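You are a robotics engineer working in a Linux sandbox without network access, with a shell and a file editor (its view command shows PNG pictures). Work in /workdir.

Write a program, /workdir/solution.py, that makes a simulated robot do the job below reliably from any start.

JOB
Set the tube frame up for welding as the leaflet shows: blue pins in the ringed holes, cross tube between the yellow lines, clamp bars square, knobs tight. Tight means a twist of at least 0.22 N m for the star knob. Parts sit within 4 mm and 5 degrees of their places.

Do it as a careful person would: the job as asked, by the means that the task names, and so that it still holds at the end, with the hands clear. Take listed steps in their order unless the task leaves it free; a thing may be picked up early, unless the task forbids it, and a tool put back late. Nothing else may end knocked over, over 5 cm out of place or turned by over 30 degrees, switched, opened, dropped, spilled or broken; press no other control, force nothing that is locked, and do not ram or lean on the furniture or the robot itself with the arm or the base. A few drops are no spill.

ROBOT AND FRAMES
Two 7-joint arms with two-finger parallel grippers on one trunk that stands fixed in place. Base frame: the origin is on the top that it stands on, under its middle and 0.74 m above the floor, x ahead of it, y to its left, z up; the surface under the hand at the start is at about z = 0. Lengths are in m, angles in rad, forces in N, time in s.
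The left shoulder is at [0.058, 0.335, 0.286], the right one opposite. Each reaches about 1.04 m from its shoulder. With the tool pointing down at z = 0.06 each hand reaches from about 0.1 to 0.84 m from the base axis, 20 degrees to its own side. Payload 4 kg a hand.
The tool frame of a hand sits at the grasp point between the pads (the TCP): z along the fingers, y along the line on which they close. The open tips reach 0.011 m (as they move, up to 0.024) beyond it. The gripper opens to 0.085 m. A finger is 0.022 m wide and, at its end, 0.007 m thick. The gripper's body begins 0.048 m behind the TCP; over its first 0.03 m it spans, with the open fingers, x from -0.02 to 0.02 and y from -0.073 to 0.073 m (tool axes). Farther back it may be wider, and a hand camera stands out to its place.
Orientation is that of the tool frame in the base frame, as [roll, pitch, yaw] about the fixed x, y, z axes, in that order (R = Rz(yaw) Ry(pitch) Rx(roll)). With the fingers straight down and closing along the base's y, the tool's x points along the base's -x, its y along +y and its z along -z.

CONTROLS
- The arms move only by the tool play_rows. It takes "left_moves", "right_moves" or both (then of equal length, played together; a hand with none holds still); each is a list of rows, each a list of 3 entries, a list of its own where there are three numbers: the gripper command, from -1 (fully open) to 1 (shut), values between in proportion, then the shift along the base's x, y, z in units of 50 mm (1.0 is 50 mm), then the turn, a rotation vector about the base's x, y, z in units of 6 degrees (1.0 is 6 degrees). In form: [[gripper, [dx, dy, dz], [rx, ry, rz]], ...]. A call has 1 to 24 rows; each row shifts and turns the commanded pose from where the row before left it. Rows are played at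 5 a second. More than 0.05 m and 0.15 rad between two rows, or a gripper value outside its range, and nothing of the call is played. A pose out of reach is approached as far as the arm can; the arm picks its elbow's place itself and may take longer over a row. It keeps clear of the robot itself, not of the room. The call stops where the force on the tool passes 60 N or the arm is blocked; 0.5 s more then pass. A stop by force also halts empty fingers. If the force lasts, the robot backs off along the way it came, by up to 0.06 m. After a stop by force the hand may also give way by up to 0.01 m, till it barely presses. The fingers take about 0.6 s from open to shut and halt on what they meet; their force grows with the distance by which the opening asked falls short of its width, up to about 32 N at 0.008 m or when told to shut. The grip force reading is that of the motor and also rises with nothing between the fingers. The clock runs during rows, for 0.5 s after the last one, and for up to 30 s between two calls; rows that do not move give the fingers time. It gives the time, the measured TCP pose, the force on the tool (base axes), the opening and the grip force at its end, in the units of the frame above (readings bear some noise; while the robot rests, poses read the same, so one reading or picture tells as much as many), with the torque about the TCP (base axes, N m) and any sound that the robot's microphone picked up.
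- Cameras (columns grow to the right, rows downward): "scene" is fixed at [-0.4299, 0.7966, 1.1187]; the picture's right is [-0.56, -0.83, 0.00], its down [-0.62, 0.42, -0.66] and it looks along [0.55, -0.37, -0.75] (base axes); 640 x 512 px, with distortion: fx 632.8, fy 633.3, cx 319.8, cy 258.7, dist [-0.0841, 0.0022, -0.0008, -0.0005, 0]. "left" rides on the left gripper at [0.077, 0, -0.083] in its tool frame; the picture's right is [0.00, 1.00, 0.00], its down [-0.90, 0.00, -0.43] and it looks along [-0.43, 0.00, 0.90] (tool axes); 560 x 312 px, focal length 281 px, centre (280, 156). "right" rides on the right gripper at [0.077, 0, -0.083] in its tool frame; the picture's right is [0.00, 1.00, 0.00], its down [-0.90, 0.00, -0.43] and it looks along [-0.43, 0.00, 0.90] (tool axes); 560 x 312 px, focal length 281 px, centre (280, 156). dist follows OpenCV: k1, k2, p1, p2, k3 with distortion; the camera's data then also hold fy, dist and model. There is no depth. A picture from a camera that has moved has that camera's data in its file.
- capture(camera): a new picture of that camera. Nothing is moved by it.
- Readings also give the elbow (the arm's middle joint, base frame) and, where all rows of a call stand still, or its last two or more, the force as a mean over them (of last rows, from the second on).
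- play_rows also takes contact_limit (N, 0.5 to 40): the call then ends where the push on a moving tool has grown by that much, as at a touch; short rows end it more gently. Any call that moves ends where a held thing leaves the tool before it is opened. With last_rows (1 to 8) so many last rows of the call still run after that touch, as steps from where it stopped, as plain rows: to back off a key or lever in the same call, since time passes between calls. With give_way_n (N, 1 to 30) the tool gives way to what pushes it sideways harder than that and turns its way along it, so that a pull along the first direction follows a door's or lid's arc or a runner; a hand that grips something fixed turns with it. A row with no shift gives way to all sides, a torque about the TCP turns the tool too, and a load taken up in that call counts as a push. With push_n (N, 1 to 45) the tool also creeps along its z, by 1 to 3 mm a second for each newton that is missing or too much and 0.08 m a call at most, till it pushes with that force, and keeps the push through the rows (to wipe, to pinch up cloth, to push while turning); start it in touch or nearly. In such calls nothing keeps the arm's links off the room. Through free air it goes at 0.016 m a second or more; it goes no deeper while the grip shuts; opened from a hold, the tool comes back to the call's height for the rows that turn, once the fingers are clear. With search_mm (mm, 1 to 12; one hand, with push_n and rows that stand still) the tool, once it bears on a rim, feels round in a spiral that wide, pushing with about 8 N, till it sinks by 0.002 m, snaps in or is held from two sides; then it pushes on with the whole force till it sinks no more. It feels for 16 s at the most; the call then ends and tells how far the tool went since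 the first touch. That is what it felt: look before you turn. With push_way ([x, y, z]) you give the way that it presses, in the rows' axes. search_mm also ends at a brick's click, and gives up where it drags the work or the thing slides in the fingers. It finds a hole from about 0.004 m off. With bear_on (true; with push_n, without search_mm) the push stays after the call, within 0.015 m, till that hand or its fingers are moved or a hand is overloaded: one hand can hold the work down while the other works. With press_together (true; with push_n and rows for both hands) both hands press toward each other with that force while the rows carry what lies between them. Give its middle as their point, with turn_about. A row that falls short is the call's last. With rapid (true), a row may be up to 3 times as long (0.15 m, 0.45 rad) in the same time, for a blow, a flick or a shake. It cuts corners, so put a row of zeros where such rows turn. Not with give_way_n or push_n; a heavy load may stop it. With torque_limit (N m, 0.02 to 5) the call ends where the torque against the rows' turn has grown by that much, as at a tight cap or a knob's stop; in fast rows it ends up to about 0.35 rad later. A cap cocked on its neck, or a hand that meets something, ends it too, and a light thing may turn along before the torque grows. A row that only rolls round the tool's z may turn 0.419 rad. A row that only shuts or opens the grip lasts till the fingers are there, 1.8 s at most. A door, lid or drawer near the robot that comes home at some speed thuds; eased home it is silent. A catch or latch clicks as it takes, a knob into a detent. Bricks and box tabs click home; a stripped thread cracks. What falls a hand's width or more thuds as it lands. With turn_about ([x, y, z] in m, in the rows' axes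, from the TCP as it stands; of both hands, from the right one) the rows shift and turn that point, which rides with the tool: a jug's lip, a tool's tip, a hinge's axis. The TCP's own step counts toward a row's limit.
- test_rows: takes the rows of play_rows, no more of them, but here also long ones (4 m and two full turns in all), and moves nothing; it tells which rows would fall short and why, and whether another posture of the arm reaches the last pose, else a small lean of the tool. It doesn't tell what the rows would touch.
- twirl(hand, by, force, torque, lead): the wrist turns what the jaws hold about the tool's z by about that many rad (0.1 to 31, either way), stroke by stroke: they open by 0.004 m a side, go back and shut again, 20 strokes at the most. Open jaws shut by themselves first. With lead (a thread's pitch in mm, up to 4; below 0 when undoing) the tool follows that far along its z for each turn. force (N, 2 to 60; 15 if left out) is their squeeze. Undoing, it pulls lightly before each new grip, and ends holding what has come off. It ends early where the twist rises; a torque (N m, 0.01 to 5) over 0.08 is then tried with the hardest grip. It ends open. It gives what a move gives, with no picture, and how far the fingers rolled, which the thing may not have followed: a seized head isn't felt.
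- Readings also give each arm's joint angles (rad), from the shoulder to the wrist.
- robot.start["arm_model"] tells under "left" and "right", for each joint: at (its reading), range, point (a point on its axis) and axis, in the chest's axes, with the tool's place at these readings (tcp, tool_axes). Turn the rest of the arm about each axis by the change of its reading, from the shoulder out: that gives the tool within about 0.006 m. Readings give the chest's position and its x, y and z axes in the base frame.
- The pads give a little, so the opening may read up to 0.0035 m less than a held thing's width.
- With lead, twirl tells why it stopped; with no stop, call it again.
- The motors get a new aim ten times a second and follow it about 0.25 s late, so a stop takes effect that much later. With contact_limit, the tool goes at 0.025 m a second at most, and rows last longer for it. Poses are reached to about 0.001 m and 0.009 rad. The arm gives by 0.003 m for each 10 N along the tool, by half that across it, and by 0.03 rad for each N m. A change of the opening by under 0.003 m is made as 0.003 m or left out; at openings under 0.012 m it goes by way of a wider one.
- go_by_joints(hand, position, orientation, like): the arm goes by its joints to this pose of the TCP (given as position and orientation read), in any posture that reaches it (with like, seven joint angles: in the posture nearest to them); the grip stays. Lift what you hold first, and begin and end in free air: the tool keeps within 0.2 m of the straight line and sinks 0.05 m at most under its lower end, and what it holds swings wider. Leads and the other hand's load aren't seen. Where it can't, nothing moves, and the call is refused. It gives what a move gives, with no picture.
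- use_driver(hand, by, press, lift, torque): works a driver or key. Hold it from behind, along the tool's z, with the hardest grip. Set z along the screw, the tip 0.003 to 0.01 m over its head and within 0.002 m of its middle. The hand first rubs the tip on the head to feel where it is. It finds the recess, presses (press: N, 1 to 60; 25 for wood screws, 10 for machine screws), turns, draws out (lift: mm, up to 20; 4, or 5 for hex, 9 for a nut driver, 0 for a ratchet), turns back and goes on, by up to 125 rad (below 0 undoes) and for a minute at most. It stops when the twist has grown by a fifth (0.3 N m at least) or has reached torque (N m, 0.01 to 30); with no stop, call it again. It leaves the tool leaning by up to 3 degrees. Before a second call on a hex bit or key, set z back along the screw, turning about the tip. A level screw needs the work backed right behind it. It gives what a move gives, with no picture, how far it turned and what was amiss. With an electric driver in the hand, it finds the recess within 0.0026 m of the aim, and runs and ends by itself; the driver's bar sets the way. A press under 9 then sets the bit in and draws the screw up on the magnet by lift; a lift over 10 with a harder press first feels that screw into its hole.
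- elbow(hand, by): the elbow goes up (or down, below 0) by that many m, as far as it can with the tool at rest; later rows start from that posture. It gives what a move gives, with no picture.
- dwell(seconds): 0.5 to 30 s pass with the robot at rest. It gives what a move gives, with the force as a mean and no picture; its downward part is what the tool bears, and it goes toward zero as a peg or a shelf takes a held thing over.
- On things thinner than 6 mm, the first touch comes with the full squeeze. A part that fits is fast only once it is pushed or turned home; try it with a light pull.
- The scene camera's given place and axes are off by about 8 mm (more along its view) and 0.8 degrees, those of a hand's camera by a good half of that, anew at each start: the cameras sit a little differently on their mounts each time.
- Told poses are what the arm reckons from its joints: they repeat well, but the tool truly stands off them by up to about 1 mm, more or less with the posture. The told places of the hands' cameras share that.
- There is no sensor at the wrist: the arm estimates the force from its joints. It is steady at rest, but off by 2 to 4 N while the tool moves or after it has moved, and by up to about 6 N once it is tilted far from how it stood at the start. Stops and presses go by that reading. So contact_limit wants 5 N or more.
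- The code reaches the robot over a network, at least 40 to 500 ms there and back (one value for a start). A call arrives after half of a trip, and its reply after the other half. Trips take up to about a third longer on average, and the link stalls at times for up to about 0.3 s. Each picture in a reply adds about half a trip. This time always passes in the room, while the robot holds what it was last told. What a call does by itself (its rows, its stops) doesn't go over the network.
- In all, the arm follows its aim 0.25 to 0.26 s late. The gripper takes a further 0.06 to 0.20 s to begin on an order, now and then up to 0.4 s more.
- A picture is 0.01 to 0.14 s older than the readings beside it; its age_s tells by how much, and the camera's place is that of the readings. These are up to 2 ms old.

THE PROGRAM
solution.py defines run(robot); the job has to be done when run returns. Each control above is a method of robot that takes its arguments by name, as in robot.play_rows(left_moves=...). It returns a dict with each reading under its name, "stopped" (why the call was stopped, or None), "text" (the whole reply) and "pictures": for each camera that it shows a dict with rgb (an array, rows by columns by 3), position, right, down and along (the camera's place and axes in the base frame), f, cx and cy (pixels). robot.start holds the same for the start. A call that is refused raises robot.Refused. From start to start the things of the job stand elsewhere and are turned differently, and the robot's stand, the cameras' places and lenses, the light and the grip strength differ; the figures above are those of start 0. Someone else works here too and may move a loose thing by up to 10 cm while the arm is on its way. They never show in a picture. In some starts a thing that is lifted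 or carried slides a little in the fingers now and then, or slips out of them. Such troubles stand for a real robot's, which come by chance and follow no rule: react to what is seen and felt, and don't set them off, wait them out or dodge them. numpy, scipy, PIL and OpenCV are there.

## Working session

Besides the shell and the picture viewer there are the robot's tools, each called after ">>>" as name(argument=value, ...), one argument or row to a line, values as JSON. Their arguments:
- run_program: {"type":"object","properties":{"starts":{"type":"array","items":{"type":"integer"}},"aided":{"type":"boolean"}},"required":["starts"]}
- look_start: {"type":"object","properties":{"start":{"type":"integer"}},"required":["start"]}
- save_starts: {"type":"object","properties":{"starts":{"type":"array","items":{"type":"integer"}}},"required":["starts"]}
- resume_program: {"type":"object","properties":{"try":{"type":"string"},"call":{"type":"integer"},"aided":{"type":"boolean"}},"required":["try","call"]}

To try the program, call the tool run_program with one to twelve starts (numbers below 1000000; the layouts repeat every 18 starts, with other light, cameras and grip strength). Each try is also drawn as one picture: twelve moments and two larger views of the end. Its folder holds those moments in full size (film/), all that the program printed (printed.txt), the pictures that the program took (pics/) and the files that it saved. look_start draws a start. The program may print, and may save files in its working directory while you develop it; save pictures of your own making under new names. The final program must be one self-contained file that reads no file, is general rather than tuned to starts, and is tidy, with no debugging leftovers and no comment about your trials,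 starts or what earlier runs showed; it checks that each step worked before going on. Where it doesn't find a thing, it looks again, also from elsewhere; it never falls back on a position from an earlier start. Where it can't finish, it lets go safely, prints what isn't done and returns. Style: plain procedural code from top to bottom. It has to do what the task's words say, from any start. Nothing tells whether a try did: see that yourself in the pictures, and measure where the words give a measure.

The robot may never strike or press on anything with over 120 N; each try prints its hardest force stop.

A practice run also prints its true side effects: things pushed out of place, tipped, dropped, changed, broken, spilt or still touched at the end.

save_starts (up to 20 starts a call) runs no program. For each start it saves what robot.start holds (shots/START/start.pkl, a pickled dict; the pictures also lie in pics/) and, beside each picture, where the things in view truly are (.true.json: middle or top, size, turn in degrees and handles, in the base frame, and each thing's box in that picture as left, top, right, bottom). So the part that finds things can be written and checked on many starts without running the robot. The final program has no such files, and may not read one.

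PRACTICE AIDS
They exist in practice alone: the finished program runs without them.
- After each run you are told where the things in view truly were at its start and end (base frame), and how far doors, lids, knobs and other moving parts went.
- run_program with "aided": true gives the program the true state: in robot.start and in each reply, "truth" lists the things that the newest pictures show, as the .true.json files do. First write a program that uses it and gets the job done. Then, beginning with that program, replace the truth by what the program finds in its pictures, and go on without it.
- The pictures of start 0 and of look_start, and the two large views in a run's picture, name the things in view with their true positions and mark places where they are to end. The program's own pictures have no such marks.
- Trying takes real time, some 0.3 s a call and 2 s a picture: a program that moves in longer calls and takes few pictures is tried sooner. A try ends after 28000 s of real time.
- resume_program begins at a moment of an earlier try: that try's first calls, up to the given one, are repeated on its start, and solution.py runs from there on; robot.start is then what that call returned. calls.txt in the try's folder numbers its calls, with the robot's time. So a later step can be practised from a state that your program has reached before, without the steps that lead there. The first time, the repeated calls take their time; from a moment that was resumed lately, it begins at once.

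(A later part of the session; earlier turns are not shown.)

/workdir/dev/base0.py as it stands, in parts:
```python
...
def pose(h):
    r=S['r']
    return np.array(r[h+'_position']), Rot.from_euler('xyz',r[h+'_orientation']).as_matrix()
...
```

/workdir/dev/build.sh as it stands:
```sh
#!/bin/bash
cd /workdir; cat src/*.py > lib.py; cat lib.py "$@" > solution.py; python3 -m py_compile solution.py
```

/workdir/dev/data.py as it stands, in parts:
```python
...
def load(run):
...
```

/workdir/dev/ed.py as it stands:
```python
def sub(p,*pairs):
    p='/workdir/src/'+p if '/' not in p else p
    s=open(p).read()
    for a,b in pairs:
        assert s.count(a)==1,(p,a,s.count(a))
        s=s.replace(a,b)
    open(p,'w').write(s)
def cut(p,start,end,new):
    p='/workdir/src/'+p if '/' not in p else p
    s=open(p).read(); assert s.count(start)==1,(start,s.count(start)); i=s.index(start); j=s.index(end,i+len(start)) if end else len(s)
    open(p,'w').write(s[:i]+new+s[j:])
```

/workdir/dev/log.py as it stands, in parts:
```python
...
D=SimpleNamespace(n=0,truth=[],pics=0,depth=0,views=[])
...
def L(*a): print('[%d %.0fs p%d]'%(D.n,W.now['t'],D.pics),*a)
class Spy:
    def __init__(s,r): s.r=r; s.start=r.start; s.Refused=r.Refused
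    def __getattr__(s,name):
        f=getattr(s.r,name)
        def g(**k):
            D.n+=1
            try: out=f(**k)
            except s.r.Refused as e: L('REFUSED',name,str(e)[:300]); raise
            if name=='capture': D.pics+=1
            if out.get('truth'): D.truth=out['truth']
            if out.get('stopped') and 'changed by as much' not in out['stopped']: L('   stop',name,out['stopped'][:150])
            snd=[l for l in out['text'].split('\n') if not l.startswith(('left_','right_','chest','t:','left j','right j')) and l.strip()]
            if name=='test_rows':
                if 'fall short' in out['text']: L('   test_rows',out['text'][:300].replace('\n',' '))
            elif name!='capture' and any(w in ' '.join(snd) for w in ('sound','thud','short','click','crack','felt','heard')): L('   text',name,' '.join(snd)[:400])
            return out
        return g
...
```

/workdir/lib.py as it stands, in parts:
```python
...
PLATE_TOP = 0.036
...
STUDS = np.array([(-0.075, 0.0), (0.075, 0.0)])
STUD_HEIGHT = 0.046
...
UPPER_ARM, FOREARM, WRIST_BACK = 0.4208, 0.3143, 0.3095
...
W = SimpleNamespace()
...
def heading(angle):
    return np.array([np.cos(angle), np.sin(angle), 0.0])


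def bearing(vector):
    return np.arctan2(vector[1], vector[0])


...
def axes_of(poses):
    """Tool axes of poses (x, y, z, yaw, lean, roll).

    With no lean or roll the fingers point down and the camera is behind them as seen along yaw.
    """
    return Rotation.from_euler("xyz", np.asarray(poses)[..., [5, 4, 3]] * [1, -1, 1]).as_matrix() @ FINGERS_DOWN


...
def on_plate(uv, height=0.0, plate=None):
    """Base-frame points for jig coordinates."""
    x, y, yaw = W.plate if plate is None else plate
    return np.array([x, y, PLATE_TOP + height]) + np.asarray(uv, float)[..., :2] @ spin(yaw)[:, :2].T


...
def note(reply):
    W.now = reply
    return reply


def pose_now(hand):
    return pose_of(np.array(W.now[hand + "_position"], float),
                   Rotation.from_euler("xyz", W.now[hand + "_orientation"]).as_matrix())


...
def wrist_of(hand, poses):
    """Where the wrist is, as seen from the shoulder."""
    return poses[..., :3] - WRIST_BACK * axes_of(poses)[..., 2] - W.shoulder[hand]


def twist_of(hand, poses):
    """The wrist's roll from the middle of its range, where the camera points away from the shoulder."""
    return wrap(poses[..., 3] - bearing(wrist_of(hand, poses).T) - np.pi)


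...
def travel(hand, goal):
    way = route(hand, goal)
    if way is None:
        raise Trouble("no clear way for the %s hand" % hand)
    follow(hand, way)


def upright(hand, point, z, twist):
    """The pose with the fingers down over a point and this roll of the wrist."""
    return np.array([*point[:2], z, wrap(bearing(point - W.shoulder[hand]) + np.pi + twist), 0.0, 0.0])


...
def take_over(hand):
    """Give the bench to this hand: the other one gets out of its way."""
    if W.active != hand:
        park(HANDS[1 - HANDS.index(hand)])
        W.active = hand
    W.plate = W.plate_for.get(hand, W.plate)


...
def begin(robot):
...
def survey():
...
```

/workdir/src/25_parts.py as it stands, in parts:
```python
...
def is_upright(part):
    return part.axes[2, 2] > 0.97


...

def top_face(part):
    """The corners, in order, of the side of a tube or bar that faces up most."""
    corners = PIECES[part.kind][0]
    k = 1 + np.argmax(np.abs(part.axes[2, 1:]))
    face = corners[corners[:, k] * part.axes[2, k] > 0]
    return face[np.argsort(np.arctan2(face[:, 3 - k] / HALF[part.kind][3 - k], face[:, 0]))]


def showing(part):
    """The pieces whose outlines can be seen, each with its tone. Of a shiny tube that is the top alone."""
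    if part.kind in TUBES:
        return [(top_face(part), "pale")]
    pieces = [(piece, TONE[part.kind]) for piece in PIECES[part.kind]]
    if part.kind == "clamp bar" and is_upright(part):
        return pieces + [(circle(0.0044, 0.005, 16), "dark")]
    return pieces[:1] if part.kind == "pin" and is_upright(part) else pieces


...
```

View /workdir/view/a.png

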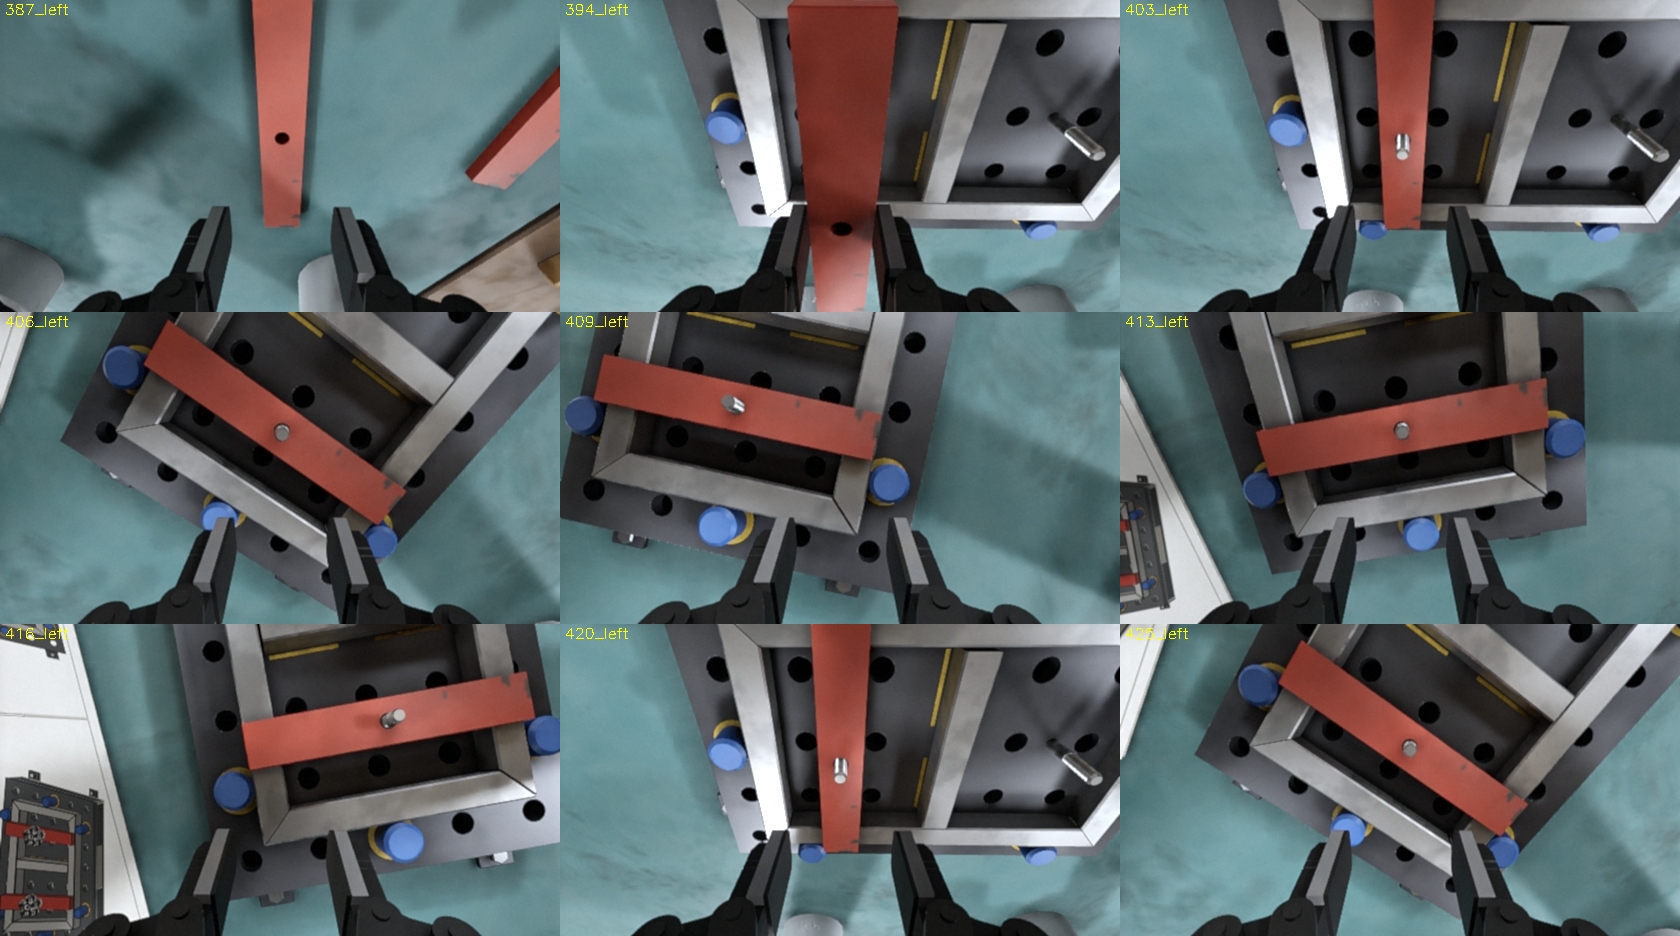

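```bash
cd /workdir; python3 - <<'EOF'
import sys; sys.path.insert(0,'dev')
from ed import *
sub('25_parts.py',('if part.kind == "clamp bar" and is_upright(part):','if part.kind == "clamp bar" and is_upright(part) and not on_stud(part):'),
('def top_face(part):','''def on_stud(part):
    studs = on_plate(STUDS)[:, :2]
    return np.linalg.norm(studs - part.at[:2], axis=1).min() < 0.012 and part.at[2] < PLATE_TOP + STUD_HEIGHT + 0.01


def top_face(part):'''))
sub('/workdir/dev/log.py',("            if out.get('truth')","            if 'left_joint angles' in out: JF.write('%d %s %.0f L %s %s R %s %s\\n'%(D.n,name,out['t'],out['left_joint angles'],out['left_position'],out['right_joint angles'],out['right_position'])); JF.flush()\n            if out.get('truth')"),
("class Spy:","JF=open('joints.txt','w')\nclass Spy:"))
EOF
cat > dev/short.py <<'EOF'
W.stop_after=1
def _short(robot):
    begin(robot); survey(); take_over('right'); take_over('left')
_run=_short
EOF
dev/build.sh dev/log.py dev/short.py
```

```text
(no output)
```

>>> run_program(
  starts=[19,20,22,26],
  aided=true,
)

```text
start 19: the program ran to its end; ended at 105 s after 55 calls; force stops 0; side effects: none; picture: runs/012_start19/film.png
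truly, at the start (base frame, m): stop pin middle [0.394, -0.104, 0.025], turned -109.0 degrees; stop pin middle [0.375, -0.158, 0.025], turned -109.0 degrees; stop pin middle [0.355, -0.213, 0.025], turned -109.0 degrees; stop pin middle [0.45, -0.124, 0.025], turned -109.0 degrees; stop pin middle [0.431, -0.178, 0.025], turned -109.0 degrees; stop pin middle [0.412, -0.233, 0.025], turned -109.0 degrees; long mitred tube middle [0.499, 0.549, 0.01], turned -12.0 degrees; short mitred tube middle [0.387, 0.427, 0.01], turned -88.0 degrees; clamp bar middle [0.218, -0.225, 0.005], turned -76.0 degrees; long mitred tube middle [0.545, 0.653, 0.01], turned -11.0 degrees; short mitred tube middle [0.52, 0.41, 0.01], turned -83.0 degrees; clamp bar middle [0.301, -0.38, 0.005], turned -92.0 degrees; cross tube middle [0.596, 0.4, 0.01], turned -110.0 degrees; star knob middle [0.54, -0.164, 0.012], turned -94.0 degrees; star knob middle [0.554, -0.246, 0.012], turned -93.0 degrees; beech pin block middle [0.403, -0.168, 0.011], turned -109.0 degrees
truly, at the end (base frame, m): stop pin middle [0.394, -0.104, 0.025], turned -109.0 degrees; stop pin middle [0.375, -0.158, 0.025], turned -109.0 degrees; stop pin middle [0.355, -0.213, 0.025], turned -109.0 degrees; stop pin middle [0.45, -0.124, 0.025], turned -109.0 degrees; stop pin middle [0.431, -0.178, 0.025], turned -109.0 degrees; stop pin middle [0.412, -0.233, 0.025], turned -109.0 degrees; long mitred tube middle [0.499, 0.549, 0.01], turned -12.0 degrees; short mitred tube middle [0.387, 0.427, 0.01], turned -88.0 degrees; clamp bar middle [0.218, -0.225, 0.005], turned -76.0 degrees; long mitred tube middle [0.545, 0.653, 0.01], turned -11.0 degrees; short mitred tube middle [0.52, 0.41, 0.01], turned -83.0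 degrees; clamp bar middle [0.301, -0.38, 0.005], turned -92.0 degrees; cross tube middle [0.596, 0.4, 0.01], turned -110.0 degrees; star knob middle [0.54, -0.164, 0.012], turned -94.0 degrees; star knob middle [0.554, -0.246, 0.012], turned -93.0 degrees; oilstone case middle [0.227, -0.564, 0.023], turned -106.0 degrees

start 20: the program ran to its end; ended at 70 s after 35 calls; force stops 0; side effects: none; picture: runs/012_start20/film.png
truly, at the start (base frame, m): stop pin middle [0.189, 0.032, 0.025], turned -135.0 degrees; stop pin middle [0.148, -0.009, 0.025], turned -135.0 degrees; stop pin middle [0.107, -0.05, 0.025], turned -135.0 degrees; stop pin middle [0.232, -0.01, 0.025], turned -135.0 degrees; stop pin middle [0.191, -0.051, 0.025], turned -135.0 degrees; stop pin middle [0.15, -0.092, 0.025], turned -135.0 degrees; long mitred tube middle [0.747, 0.398, 0.01], turned -54.0 degrees; short mitred tube middle [0.664, 0.272, 0.01], turned -149.0 degrees; clamp bar middle [0.082, -0.159, 0.005], turned -146.0 degrees; long mitred tube middle [0.896, 0.379, 0.01], turned -33.0 degrees; short mitred tube middle [0.702, 0.216, 0.01], turned -152.0 degrees; clamp bar middle [-0.06, -0.107, 0.005], turned -143.0 degrees; cross tube middle [0.787, 0.115, 0.01], turned -165.0 degrees; star knob middle [0.254, -0.12, 0.012], turned -143.0 degrees; star knob middle [0.205, -0.236, 0.012], turned -112.0 degrees; leaflet middle [0.554, -0.072, 0.133], turned -149.0 degrees
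truly, at the end (base frame, m): stop pin middle [0.189, 0.032, 0.025], turned -135.0 degrees; stop pin middle [0.148, -0.009, 0.025], turned -135.0 degrees; stop pin middle [0.107, -0.05, 0.025], turned -135.0 degrees; stop pin middle [0.232, -0.01, 0.025], turned -135.0 degrees; stop pin middle [0.191, -0.051, 0.025], turned -135.0 degrees; stop pin middle [0.15, -0.092, 0.025], turned -135.0 degrees; long mitred tube middle [0.747, 0.398, 0.01], turned -54.0 degrees; short mitred tube middle [0.664, 0.272, 0.01], turned -149.0 degrees; clamp bar middle [0.082, -0.159, 0.005], turned -146.0 degrees; long mitred tube middle [0.896, 0.379, 0.01], turned -33.0 degrees; short mitred tube middle [0.702, 0.216, 0.01], turned -152.0 degrees; clamp bar middle [-0.06, -0.107, 0.005], turned -143.0 degrees; cross tube middle [0.787, 0.115, 0.01], turned -165.0 degrees; star knob middle [0.254, -0.12, 0.012], turned -143.0 degrees; star knob middle [0.205, -0.236, 0.012], turned -112.0 degrees; leaflet middle [0.554, -0.072, 0.133], turned -149.0 degrees

start 22: the program ran to its end; ended at 111 s after 57 calls; force stops 0; side effects: none; picture: runs/012_start22/film.png
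truly, at the start (base frame, m): stop pin middle [0.201, -0.069, 0.025], turned -164.0 degrees; stop pin middle [0.145, -0.086, 0.025], turned -164.0 degrees; stop pin middle [0.089, -0.102, 0.025], turned -164.0 degrees; stop pin middle [0.217, -0.127, 0.025], turned -164.0 degrees; stop pin middle [0.162, -0.143, 0.025], turned -164.0 degrees; stop pin middle [0.106, -0.159, 0.025], turned -164.0 degrees; long mitred tube middle [0.742, 0.316, 0.01], turned -56.0 degrees; short mitred tube middle [0.631, 0.274, 0.01], turned -167.0 degrees; clamp bar middle [0.001, -0.147, 0.005], turned -154.0 degrees; long mitred tube middle [0.806, 0.387, 0.01], turned 144.0 degrees; short mitred tube middle [0.649, 0.188, 0.01], turned -139.0 degrees; clamp bar middle [-0.08, -0.172, 0.005], turned -129.0 degrees; cross tube middle [0.707, 0.148, 0.01], turned -146.0 degrees; star knob middle [0.344, -0.199, 0.012], turned -120.0 degrees; star knob middle [0.187, -0.28, 0.012], turned -161.0 degrees; leaflet middle [0.583, -0.082, 0.133], turned -148.0 degrees
truly, at the end (base frame, m): stop pin middle [0.201, -0.069, 0.025], turned -164.0 degrees; stop pin middle [0.145, -0.086, 0.025], turned -164.0 degrees; stop pin middle [0.089, -0.102, 0.025], turned -164.0 degrees; stop pin middle [0.217, -0.127, 0.025], turned -164.0 degrees; stop pin middle [0.162, -0.143, 0.025], turned -164.0 degrees; stop pin middle [0.106, -0.159, 0.025], turned -164.0 degrees; long mitred tube middle [0.742, 0.316, 0.01], turned -56.0 degrees; short mitred tube middle [0.631, 0.274, 0.01], turned -167.0 degrees; clamp bar middle [0.001, -0.147, 0.005], turned -154.0 degrees; long mitred tube middle [0.806, 0.387, 0.01], turned 144.0 degrees; short mitred tube middle [0.649, 0.188, 0.01], turned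 -139.0 degrees; clamp bar middle [-0.08, -0.172, 0.005], turned -129.0 degrees; cross tube middle [0.707, 0.148, 0.01], turned -146.0 degrees; star knob middle [0.344, -0.199, 0.012], turned -120.0 degrees; star knob middle [0.187, -0.28, 0.012], turned -161.0 degrees; welding rod pack middle [0.194, -0.41, 0.025], turned -145.0 degrees

start 26: the program ran to its end; ended at 111 s after 58 calls; force stops 0; side effects: none; picture: runs/012_start26/film.png
truly, at the start (base frame, m): stop pin middle [0.206, -0.024, 0.025], turned -143.0 degrees; stop pin middle [0.159, -0.058, 0.025], turned -143.0 degrees; stop pin middle [0.113, -0.093, 0.025], turned -143.0 degrees; stop pin middle [0.242, -0.072, 0.025], turned -143.0 degrees; stop pin middle [0.195, -0.107, 0.025], turned -143.0 degrees; stop pin middle [0.149, -0.141, 0.025], turned -143.0 degrees; long mitred tube middle [0.666, 0.439, 0.01], turned -40.0 degrees; short mitred tube middle [0.548, 0.379, 0.01], turned 65.0 degrees; clamp bar middle [0.048, -0.173, 0.005], turned -135.0 degrees; long mitred tube middle [0.751, 0.445, 0.01], turned -37.0 degrees; short mitred tube middle [0.62, 0.309, 0.01], turned -109.0 degrees; clamp bar middle [-0.053, -0.201, 0.005], turned -134.0 degrees; cross tube middle [0.727, 0.232, 0.01], turned -167.0 degrees; star knob middle [0.264, -0.16, 0.012], turned -139.0 degrees; star knob middle [0.403, -0.229, 0.012], turned -142.0 degrees; leaflet middle [0.595, -0.057, 0.133], turned -135.0 degrees
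truly, at the end (base frame, m): stop pin middle [0.206, -0.024, 0.025], turned -143.0 degrees; stop pin middle [0.159, -0.058, 0.025], turned -143.0 degrees; stop pin middle [0.113, -0.093, 0.025], turned -143.0 degrees; stop pin middle [0.242, -0.072, 0.025], turned -143.0 degrees; stop pin middle [0.195, -0.107, 0.025], turned -143.0 degrees; stop pin middle [0.149, -0.141, 0.025], turned -143.0 degrees; long mitred tube middle [0.666, 0.439, 0.01], turned -40.0 degrees; short mitred tube middle [0.548, 0.379, 0.01], turned 65.0 degrees; clamp bar middle [0.048, -0.173, 0.005], turned -135.0 degrees; long mitred tube middle [0.751, 0.445, 0.01], turned -37.0 degrees; short mitred tube middle [0.62, 0.309, 0.01], turned -109.0 degrees; clamp bar middle [-0.053, -0.201, 0.005], turned -134.0 degrees; cross tube middle [0.727, 0.232, 0.01], turned -167.0 degrees; star knob middle [0.264, -0.16, 0.012], turned -139.0 degrees; star knob middle [0.403, -0.229, 0.012], turned -142.0 degrees; welding rod pack middle [0.36, -0.414, 0.025], turned -130.0 degrees
```

```bash
cd /workdir; ls -la --time-style=full-iso runs/012_start*/printed.txt runs/012_start*/solution.py; cat runs/012_start19/joints.txt | cut -c1-170; grep -v "^ *$" runs/012_start20/printed.txt | tail -8 | cut -c1-200
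```

```text
-rw-r--r-- 1 agent agent  5286 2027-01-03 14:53:07.124760968 +0000 runs/012_start19/printed.txt
-rw-r--r-- 1 agent agent 79395 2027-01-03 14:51:14.945374247 +0000 runs/012_start19/solution.py
-rw-r--r-- 1 agent agent  4350 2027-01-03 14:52:34.351415951 +0000 runs/012_start20/printed.txt
-rw-r--r-- 1 agent agent 79395 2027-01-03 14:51:14.359077174 +0000 runs/012_start20/solution.py
-rw-r--r-- 1 agent agent  5285 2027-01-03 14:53:20.708761617 +0000 runs/012_start22/printed.txt
-rw-r--r-- 1 agent agent 79395 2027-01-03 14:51:14.354884487 +0000 runs/012_start22/solution.py
-rw-r--r-- 1 agent agent  5301 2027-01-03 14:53:17.392761459 +0000 runs/012_start26/printed.txt
-rw-r--r-- 1 agent agent 79395 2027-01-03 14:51:14.927653191 +0000 runs/012_start26/solution.py
1 play_rows 2 L [-0.534, 0.182, 0.696, 1.588, -0.117, 1.414, -2.157] [0.2323, 0.6689, 0.3403] R [0.937, 0.487, 0.079, 1.4, -0.038, 1.257, 2.285] [0.372, 0.056, 0.2509]
2 play_rows 4 L [-0.532, 0.18, 0.696, 1.588, -0.117, 1.414, -2.157] [0.2324, 0.6684, 0.3402] R [0.902, 0.623, 0.0, 0.876, -0.195, 1.792, 2.21] [0.3299, 0.1096, 0.3497]
4 play_rows 7 L [-0.532, 0.18, 0.696, 1.588, -0.117, 1.414, -2.157] [0.2323, 0.6682, 0.34] R [0.991, 0.62, -0.028, 1.077, 0.012, 1.45, 2.597] [0.3554, 0.1391, 0.2801]
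6 play_rows 10 L [-0.532, 0.18, 0.696, 1.588, -0.117, 1.414, -2.157] [0.2323, 0.6682, 0.3401] R [1.08, 0.911, -0.012, 0.934, 0.012, 1.299, 2.492] [0.3553, 0.2316, 0.1493]
8 play_rows 13 L [-0.532, 0.18, 0.696, 1.588, -0.117, 1.414, -2.157] [0.2324, 0.6682, 0.34] R [0.965, 0.525, -0.016, 1.693, 0.007, 0.92, 2.505] [0.3172, 0.0545, 0.1508]
10 play_rows 17 L [-0.532, 0.18, 0.696, 1.588, -0.117, 1.414, -2.157] [0.2324, 0.6682, 0.34] R [1.136, 0.742, 0.307, 1.307, -0.23, 1.133, 1.464] [0.3753, 0.1352, 0.1492]
12 play_rows 21 L [-0.532, 0.18, 0.696, 1.588, -0.117, 1.414, -2.157] [0.2324, 0.6682, 0.34] R [1.304, 0.784, 0.628, 1.321, -0.461, 1.182, 0.332] [0.3754, 0.1346, 0.1504]
14 play_rows 26 L [-0.532, 0.18, 0.696, 1.588, -0.117, 1.414, -2.157] [0.2324, 0.6682, 0.34] R [1.431, 0.862, 0.922, 1.332, -0.686, 1.272, -0.813] [0.3753, 0.1341, 0.1508
16 play_rows 30 L [-0.532, 0.18, 0.696, 1.588, -0.117, 1.414, -2.157] [0.2324, 0.6682, 0.34] R [1.513, 0.958, 1.161, 1.344, -0.874, 1.377, -1.895] [0.3747, 0.1344, 0.149]
19 play_rows 37 L [-0.532, 0.18, 0.696, 1.588, -0.117, 1.414, -2.157] [0.2324, 0.6682, 0.34] R [1.393, 0.606, 1.698, 1.672, -0.417, 1.648, -2.004] [0.3696, -0.2354, 0.318
22 play_rows 42 L [-0.532, 0.18, 0.696, 1.588, -0.117, 1.414, -2.157] [0.2324, 0.6682, 0.34] R [1.983, 0.286, 1.803, 1.854, -0.084, 1.312, -1.34] [0.3502, -0.2273, 0.3179
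25 play_rows 45 L [-0.532, 0.18, 0.696, 1.588, -0.117, 1.414, -2.157] [0.2324, 0.6682, 0.34] R [1.826, 0.29, 1.522, 1.773, -0.396, 1.379, -1.4] [0.3241, -0.096, 0.3124]
28 play_rows 49 L [-0.532, 0.18, 0.696, 1.588, -0.117, 1.414, -2.157] [0.2324, 0.6682, 0.34] R [1.937, 0.309, 2.288, 1.981, -0.045, 1.292, -1.192] [0.3117, -0.3831, 0.318
30 play_rows 57 L [-0.532, 0.18, 0.696, 1.588, -0.117, 1.414, -2.157] [0.2324, 0.6682, 0.34] R [1.543, -0.201, 2.356, 1.593, 0.14, 1.405, -1.71] [0.2962, -0.6274, 0.3394]
31 play_rows 62 L [0.511, 0.147, -0.054, 1.794, 0.014, 1.204, -2.615] [0.3598, 0.1434, 0.2795] R [1.541, -0.201, 2.354, 1.593, 0.14, 1.405, -1.709] [0.296, -0.6276, 0.339
33 play_rows 64 L [0.333, 0.248, 0.051, 2.162, -0.031, 0.733, -2.457] [0.3589, 0.2366, 0.1503] R [1.541, -0.201, 2.354, 1.593, 0.14, 1.405, -1.709] [0.2961, -0.6276, 0.33
35 play_rows 67 L [0.675, 0.372, -0.159, 1.974, 0.079, 0.798, -2.58] [0.3214, 0.0597, 0.1502] R [1.541, -0.201, 2.354, 1.593, 0.14, 1.405, -1.709] [0.296, -0.6277, 0.3393
37 play_rows 71 L [0.269, 0.382, -0.346, 1.981, 0.176, 0.801, -1.477] [0.3801, 0.1393, 0.1504] R [1.541, -0.201, 2.354, 1.593, 0.141, 1.405, -1.709] [0.2961, -0.6276, 0.3
39 play_rows 75 L [0.035, 0.449, -0.681, 1.974, 0.379, 0.845, -0.387] [0.3791, 0.1393, 0.1507] R [1.541, -0.201, 2.354, 1.593, 0.141, 1.405, -1.709] [0.2961, -0.6276, 0.3
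41 play_rows 80 L [-0.185, 0.59, -1.045, 1.965, 0.63, 0.955, 0.667] [0.3787, 0.1397, 0.1508] R [1.541, -0.201, 2.353, 1.593, 0.141, 1.405, -1.709] [0.2961, -0.6276, 0.339
43 play_rows 84 L [-0.29, 0.798, -1.346, 1.96, 0.871, 1.147, 1.616] [0.3798, 0.1394, 0.1494] R [1.541, -0.201, 2.353, 1.593, 0.141, 1.405, -1.709] [0.2961, -0.6276, 0.339
46 play_rows 92 L [-1.152, 0.689, -1.133, 1.223, 0.421, 1.532, 1.321] [0.4935, 0.553, 0.3173] R [1.541, -0.201, 2.353, 1.593, 0.141, 1.405, -1.71] [0.2961, -0.6276, 0.339
49 play_rows 95 L [-0.731, 0.827, -1.025, 1.25, 0.525, 1.306, 0.983] [0.6084, 0.4091, 0.2285] R [1.539, -0.201, 2.353, 1.593, 0.141, 1.405, -1.709] [0.296, -0.6277, 0.339
52 play_rows 100 L [-1.524, 0.831, -1.108, 1.316, 0.529, 1.438, 1.653] [0.3708, 0.7122, 0.2283] R [1.539, -0.201, 2.353, 1.593, 0.141, 1.405, -1.71] [0.2961, -0.6276, 0.3
54 play_rows 103 L [-2.0, 0.429, -1.326, 1.545, 0.415, 1.491, 1.731] [0.2319, 0.6685, 0.3401] R [1.539, -0.201, 2.353, 1.593, 0.141, 1.405, -1.71] [0.2961, -0.6276, 0.339
55 play_rows 104 L [-1.998, 0.431, -1.325, 1.543, 0.415, 1.492, 1.73] [0.2323, 0.6687, 0.3399] R [1.546, -0.201, 2.351, 1.588, 0.15, 1.412, -1.719] [0.2963, -0.6274, 0.34
    ~~~~~~^^^^^^^^^^^^^^^^^^^^^^^^^^^^^^^^^^^^^^^^^^^^^^^^^^^^^^^^
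  File "solution.py", line 935, in travel
    follow(hand, way)
    ~~~~~~^^^^^^^^^^^
  File "solution.py", line 928, in follow
    raise Trouble("the %s hand fell short" % hand)
<run_path>.Trouble: the left hand fell short
[35 70s p14] END cpu 9
```

```bash
cd /workdir; grep -v "^ *$" runs/012_start20/printed.txt | cut -c1-330 | head -12; tail -4 runs/012_start20/joints.txt | cut -c1-170;  for s in 22 26; do grep -v "^ *$" runs/012_start$s/printed.txt | cut -c1-250 | grep -v " sure"; done; cat runs/012_start22/joints.txt | cut -d' ' -f1,15- | sed -n 8,20p
```

```text
[17 28s p8] calibrated right [ 0.4085  0.1409 -2.5387] [ 0.0037  0.0014 -0.0007 -0.0021 -0.0037 -0.0076]
[35 68s p14]    text play_rows left hand out of reach, approached as far as the arm can: row 8 (row 8: joint 6, 7 at its end (1 is at the shoulder); short by 0.009 m and 0.087 rad)
Traceback (most recent call last):
  File "solution.py", line 1652, in run
    try: _run(Spy(robot))
         ~~~~^^^^^^^^^^^^
  File "solution.py", line 1658, in _short
    begin(robot); survey(); take_over('right'); take_over('left')
                  ~~~~~~^^
  File "solution.py", line 1633, in g
    t0=time.process_time(); out=f(*a,**k); D.dt=time.process_time()-t0
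                                ~^^^^^^^^
29 play_rows 63 L [2.635, -0.782, 1.405, 1.749, 0.766, 1.56, 2.852] [0.3971, 0.1574, 0.2804] R [1.211, -0.524, 1.571, 1.595, 0.524, 1.552, -2.674] [0.2954, -0.6272, 0.340
31 play_rows 65 L [2.543, -0.99, 1.621, 1.894, 1.031, 1.349, 2.817] [0.4602, 0.2245, 0.1506] R [1.211, -0.524, 1.571, 1.595, 0.524, 1.552, -2.674] [0.2955, -0.6272, 0.340
33 play_rows 68 L [2.838, -0.908, 1.515, 2.155, 0.972, 1.264, 2.697] [0.3112, 0.1231, 0.1499] R [1.211, -0.524, 1.571, 1.595, 0.524, 1.552, -2.674] [0.2954, -0.6272, 0.34
35 play_rows 70 L [2.998, -1.527, 1.005, 2.039, 1.253, 2.049, 3.058] [0.3646, 0.13, 0.1494] R [1.211, -0.524, 1.571, 1.595, 0.524, 1.552, -2.674] [0.2955, -0.6272, 0.3401
[17 31s p8] calibrated right [ 0.3591  0.1109 -2.5713] [ 0.0006 -0.001  -0.0016 -0.0058  0.0051  0.0017]
[43 88s p18] calibrated left [ 0.3595  0.1108 -2.5708] [-0.0007 -0.0018 -0.0041  0.0037 -0.0003 -0.0039]
[55 103s p22] survey leaflet [ 0.5851 -0.0785 -2.5713  0.21    0.0965  0.167   0.      1.732 ]
[55 103s p22]    pin at [ 0.2003 -0.0671  0.0357] yaw 70.4 up 0.999 q0.92 s1.00 | err [-0.8  1.5  2.7] mm tilt 0 yaw -164.0
[55 103s p22]    knob at [ 0.1886 -0.2795  0.012 ] yaw -16.7 up 1.000 q0.86 s1.00 | err [ 1.6  0.5 -0. ] mm tilt 0 yaw -161.0
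[55 103s p22]    knob at [ 0.3449 -0.1979  0.012 ] yaw 23.5 up 1.000 q0.82 s1.00 | err [ 0.9  1.1 -0. ] mm tilt 0 yaw -120.0
[57 111s p22] END cpu 13
[17 28s p8] calibrated right [ 0.3778  0.1324 -2.2966] [ 0.0024 -0.0014 -0.0138 -0.0078  0.004  -0.002 ]
[45 84s p19] calibrated left [ 0.3775  0.1325 -2.2995] [ 0.0002 -0.0007  0.0017  0.0013 -0.0003  0.0012]
[55 102s p22] survey leaflet [ 0.6002 -0.0561 -2.3315  0.21    0.0965  0.167   0.      1.732 ]
[58 111s p22] END cpu 10
14 R [1.326, 0.717, 0.621, 1.454, -0.44, 1.112, -0.956] [0.358, 0.1081, 0.1494]
16 R [1.477, 0.801, 0.925, 1.463, -0.66, 1.203, -1.988] [0.3578, 0.1088, 0.1501]
19 R [2.325, -0.262, 0.923, 1.974, 0.236, 1.531, -3.039] [0.1621, -0.1567, 0.3176]
22 R [1.977, 0.328, 0.871, 1.55, -0.29, 1.442, -0.553] [0.132, 0.0663, 0.3132]
23 R [1.922, 0.368, 0.789, 1.487, -0.29, 1.492, -0.339] [0.1215, 0.0769, 0.3121]
26 R [0.831, -0.452, 0.958, 2.011, 0.272, 1.445, -1.229] [0.2477, -0.4361, 0.3123]
27 R [0.258, -0.689, 0.684, 2.126, 0.314, 1.573, -1.653] [0.1202, -0.4654, 0.3117]
29 R [1.216, -0.555, 1.536, 1.593, 0.555, 1.571, -1.258] [0.2969, -0.628, 0.3404]
30 R [1.213, -0.555, 1.534, 1.595, 0.555, 1.569, -1.258] [0.2964, -0.6278, 0.3405]
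32 R [1.213, -0.555, 1.534, 1.595, 0.553, 1.569, -1.258] [0.2965, -0.6277, 0.3405]
34 R [1.213, -0.555, 1.534, 1.595, 0.553, 1.569, -1.258] [0.2965, -0.6278, 0.3405]
36 R [1.213, -0.555, 1.534, 1.595, 0.553, 1.569, -1.258] [0.2965, -0.6278, 0.3405]
38 R [1.213, -0.555, 1.534, 1.595, 0.553, 1.569, -1.258] [0.2965, -0.6278, 0.3405]
```

View /workdir/runs/012_start20/film.png

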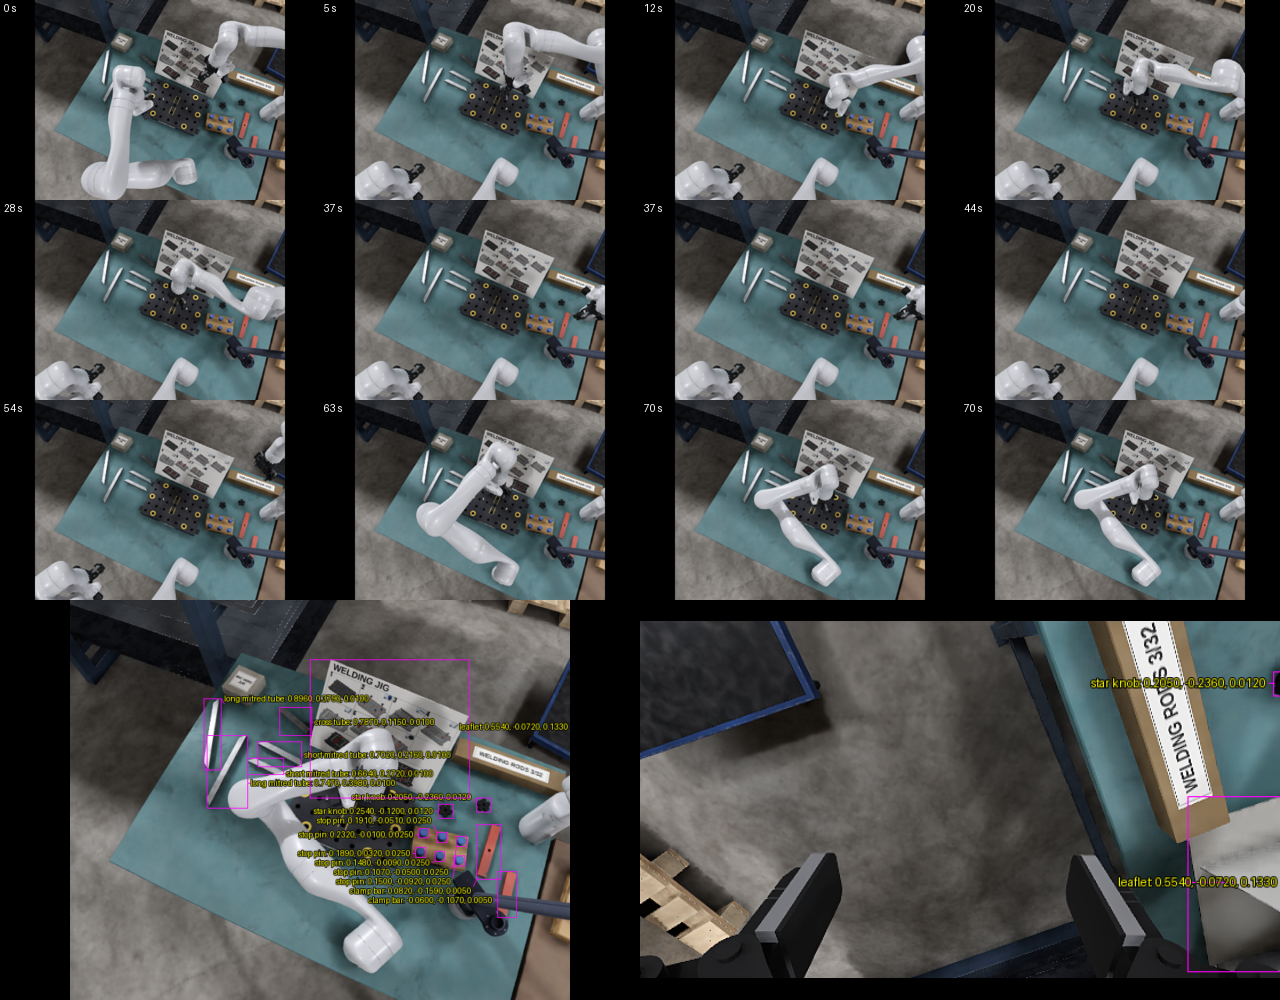

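```bash
cd /workdir; python3 - <<'EOF'
import pickle
for k in range(18):
    s=pickle.load(open(f'/workdir/shots/{k}/start.pkl','rb'))
    print(k,*[x for h in ('left','right') for x in (s[h+'_joint angles'],[round(v,2) for v in s[h+'_position']],round(s[h+'_orientation'][2],2))])
EOF
```

```text
0 [-0.291, 0.29, 0.424, 1.419, -0.119, 1.459, -2.428] [0.42, 0.57, 0.34] 3.14 [0.922, 0.48, 0.016, 1.011, -0.007, 1.651, 2.232] [0.37, 0.07, 0.37] 3.14
1 [0.431, 0.264, 0.986, 1.531, -0.22, 1.464, -2.58] [0.44, 0.45, 0.35] -3.14 [0.92, 0.492, 0.044, 1.391, -0.024, 1.26, 2.267] [0.37, 0.06, 0.25] 3.14
2 [0.354, 0.353, 0.955, 1.499, -0.288, 1.438, -2.532] [0.46, 0.46, 0.33] 3.14 [0.595, 0.265, -0.178, 1.417, 0.047, 1.463, 2.368] [0.37, -0.05, 0.35] 3.14
3 [-0.019, 0.148, 0.515, 1.674, -0.075, 1.339, -2.594] [0.39, 0.49, 0.32] 3.14 [0.84, 0.382, 0.009, 1.225, -0.003, 1.536, 2.311] [0.38, 0.02, 0.36] -3.14
4 [2.121, -0.737, 1.328, 1.674, 0.714, 1.656, 2.342] [0.43, 0.33, 0.32] -3.14 [0.778, 0.312, 0.005, 1.358, -0.002, 1.47, 2.368] [0.38, -0.02, 0.35] 3.14
5 [0.222, 0.34, 0.532, 1.6, -0.178, 1.251, -2.8] [0.48, 0.4, 0.27] -3.14 [0.799, 0.323, 0.028, 1.382, -0.009, 1.438, 2.368] [0.38, -0.02, 0.33] 3.14
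6 [0.14, 0.288, 0.634, 1.587, -0.175, 1.326, -2.623] [0.45, 0.46, 0.3] -3.14 [0.782, 0.36, -0.01, 1.491, 0.003, 1.29, 2.347] [0.38, -0.01, 0.28] 3.14
7 [1.861, -0.651, 1.293, 1.772, 0.621, 1.574, 2.512] [0.39, 0.38, 0.32] 3.14 [0.82, 0.374, -0.003, 1.319, 0.002, 1.449, 2.32] [0.38, 0.01, 0.33] 3.14
8 [0.391, 0.298, 0.963, 1.723, -0.257, 1.257, -2.508] [0.43, 0.46, 0.28] 3.14 [0.829, 0.353, 0.037, 1.34, -0.012, 1.449, 2.349] [0.38, 0.0, 0.33] 3.14
9 [0.295, 0.225, 0.916, 1.567, -0.18, 1.436, -2.508] [0.41, 0.49, 0.34] 3.14 [0.909, 0.473, 0.005, 1.204, -0.002, 1.464, 2.238] [0.37, 0.07, 0.32] -3.14
10 [0.552, 0.515, 1.18, 1.593, -0.485, 1.36, -2.456] [0.49, 0.42, 0.27] 3.14 [0.806, 0.353, 0.005, 1.354, -0.002, 1.435, 2.34] [0.38, -0.0, 0.33] 3.14
11 [0.002, 0.147, 0.649, 1.67, -0.091, 1.356, -2.478] [0.37, 0.52, 0.32] 3.14 [0.915, 0.497, -0.002, 1.271, 0.0, 1.374, 2.224] [0.37, 0.07, 0.28] -3.14
12 [-0.403, 0.295, 0.38, 1.497, -0.11, 1.37, -2.349] [0.39, 0.6, 0.31] 3.14 [0.932, 0.456, 0.072, 1.295, -0.033, 1.388, 2.278] [0.37, 0.06, 0.3] 3.14
13 [0.396, 0.236, 0.951, 1.456, -0.19, 1.546, -2.594] [0.43, 0.46, 0.38] -3.14 [0.901, 0.456, 0.012, 1.18, -0.005, 1.506, 2.253] [0.37, 0.06, 0.33] -3.14
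14 [-0.485, 0.305, 0.248, 1.529, -0.077, 1.316, -2.402] [0.4, 0.6, 0.3] 3.14 [0.878, 0.428, 0.017, 1.258, -0.007, 1.456, 2.279] [0.37, 0.04, 0.32] -3.14
15 [-0.002, 0.141, 0.51, 1.497, -0.068, 1.522, -2.632] [0.4, 0.48, 0.38] 3.14 [0.848, 0.415, 0.005, 1.377, -0.003, 1.351, 2.299] [0.37, 0.03, 0.29] -3.14
16 [-0.276, 0.442, 0.511, 1.393, -0.216, 1.363, -2.351] [0.45, 0.6, 0.29] -3.14 [0.88, 0.433, 0.01, 1.257, -0.005, 1.452, 2.274] [0.37, 0.04, 0.32] -3.14
17 [-0.682, 0.387, 0.038, 1.456, -0.016, 1.299, -2.419] [0.41, 0.63, 0.28] 3.14 [0.929, 0.422, 0.098, 1.157, -0.04, 1.562, 2.302] [0.37, 0.04, 0.36] -3.14
```

```bash
cd /workdir; cat > dev/t6.py <<'EOF'
def natural(hand,pose):
    w=wrist_of(hand,pose); span=np.linalg.norm(w); level=np.hypot(*w[:2])
    lift=np.arctan2(w[2],level)+np.arccos((UPPER_ARM**2+span**2-FOREARM**2)/(2*UPPER_ARM*span))
    q4=np.pi-np.arccos((UPPER_ARM**2+FOREARM**2-span**2)/(2*UPPER_ARM*FOREARM))
    s=1 if hand=='right' else -1; q2=np.pi/2-lift
    return np.array([s*bearing(w),q2,0,q4,0,np.pi-q2-q4,s*twist_of(hand,pose)])
def J(h,tag): L(tag,np.array(W.now[h+'_joint angles']),'nat',np.round(natural(h,pose_now(h)),2),pose_now(h),str(W.now['stopped'])[:100])
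def gbj(h,pose):
    try:
        note(W.robot.go_by_joints(hand=h,position=pose[:3].tolist(),orientation=Rotation.from_matrix(axes_of(pose)).as_euler('xyz').tolist(),like=natural(h,pose).tolist()))
        print('   >>',[l for l in W.now['text'].split('\n') if not l.startswith(('left_','right_','chest','t:','left j','right j'))])
    except W.robot.Refused: pass
    J(h,'gbj')
def elb(h):
    note(W.robot.elbow(hand=h,by=0.3)); print('   >>',[l for l in W.now['text'].split('\n') if not l.startswith(('left_','right_','chest','t:','left j','right j'))]); J(h,'elbow')
def _t(robot):
    begin(robot)
    J('left','start'); elb('left'); gbj('left',pose_now('left'))
    gbj('left',upright('left',W.shoulder['left']+0.45*heading(1.1),0.32,1.5))
    h='right'; J(h,'start')
    pt=np.array([0.36,0.05,0])
    for tw in (2.6,0.5,-2.0,2.0):
        travel(h,upright(h,pt,0.15,tw)); J(h,'travel'); elb(h)
    travel(h,upright(h,pt,0.15,-2.0)); J(h,'travel'); gbj(h,pose_now(h))
    p=upright(h,pt,0.15,1.0); p[4]=0.5; travel(h,p); J(h,'travel'); elb(h); gbj(h,pose_now(h))
    p=upright(h,np.array([0.2,-0.1,0]),0.3,-1.5); travel(h,p); J(h,'travel'); elb(h); gbj(h,pose_now(h))
    p=upright(h,np.array([0.25,-0.15,0]),0.13,2); gbj(h,p)
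    p=upright(h,pt,0.13,-2); gbj(h,p)
_run=_t
EOF
dev/build.sh dev/log.py dev/t6.py
```

```text
(no output)
```

>>> run_program(
  starts=[4],
)

```text
start 4: the program ran to its end; ended at 114 s after 27 calls; force stops 0; side effects: none; picture: runs/013_start4/film.png
truly, at the start (base frame, m): stop pin middle [0.201, -0.069, 0.025], turned -164.0 degrees; stop pin middle [0.145, -0.086, 0.025], turned -164.0 degrees; stop pin middle [0.089, -0.102, 0.025], turned -164.0 degrees; stop pin middle [0.217, -0.127, 0.025], turned -164.0 degrees; stop pin middle [0.162, -0.143, 0.025], turned -164.0 degrees; stop pin middle [0.106, -0.159, 0.025], turned -164.0 degrees; long mitred tube middle [0.742, 0.316, 0.01], turned -56.0 degrees; short mitred tube middle [0.631, 0.274, 0.01], turned -167.0 degrees; clamp bar middle [0.001, -0.147, 0.005], turned -154.0 degrees; long mitred tube middle [0.806, 0.387, 0.01], turned 144.0 degrees; short mitred tube middle [0.649, 0.188, 0.01], turned -139.0 degrees; clamp bar middle [-0.08, -0.172, 0.005], turned -129.0 degrees; cross tube middle [0.707, 0.148, 0.01], turned -146.0 degrees; star knob middle [0.344, -0.199, 0.012], turned -120.0 degrees; star knob middle [0.187, -0.28, 0.012], turned -161.0 degrees; leaflet middle [0.583, -0.082, 0.133], turned -148.0 degrees
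truly, at the end (base frame, m): stop pin middle [0.201, -0.069, 0.025], turned -164.0 degrees; stop pin middle [0.145, -0.086, 0.025], turned -164.0 degrees; stop pin middle [0.089, -0.102, 0.025], turned -164.0 degrees; stop pin middle [0.217, -0.127, 0.025], turned -164.0 degrees; stop pin middle [0.162, -0.143, 0.025], turned -164.0 degrees; stop pin middle [0.106, -0.159, 0.025], turned -164.0 degrees; long mitred tube middle [0.742, 0.316, 0.01], turned -56.0 degrees; short mitred tube middle [0.631, 0.274, 0.01], turned -167.0 degrees; clamp bar middle [0.001, -0.147, 0.005], turned -154.0 degrees; long mitred tube middle [0.806, 0.387, 0.01], turned 144.0 degrees; short mitred tube middle [0.649, 0.188, 0.01], turned -139.0 degrees; clamp bar middle [-0.08, -0.172, 0.005], turned -129.0 degrees; cross tube middle [0.707, 0.148, 0.01], turned -146.0 degrees; star knob middle [0.187, -0.28, 0.012], turned -161.0 degrees; leaflet middle [0.583, -0.082, 0.133], turned -148.0 degrees; beech pin block middle [0.153, -0.114, 0.011], turned -164.0 degrees
```

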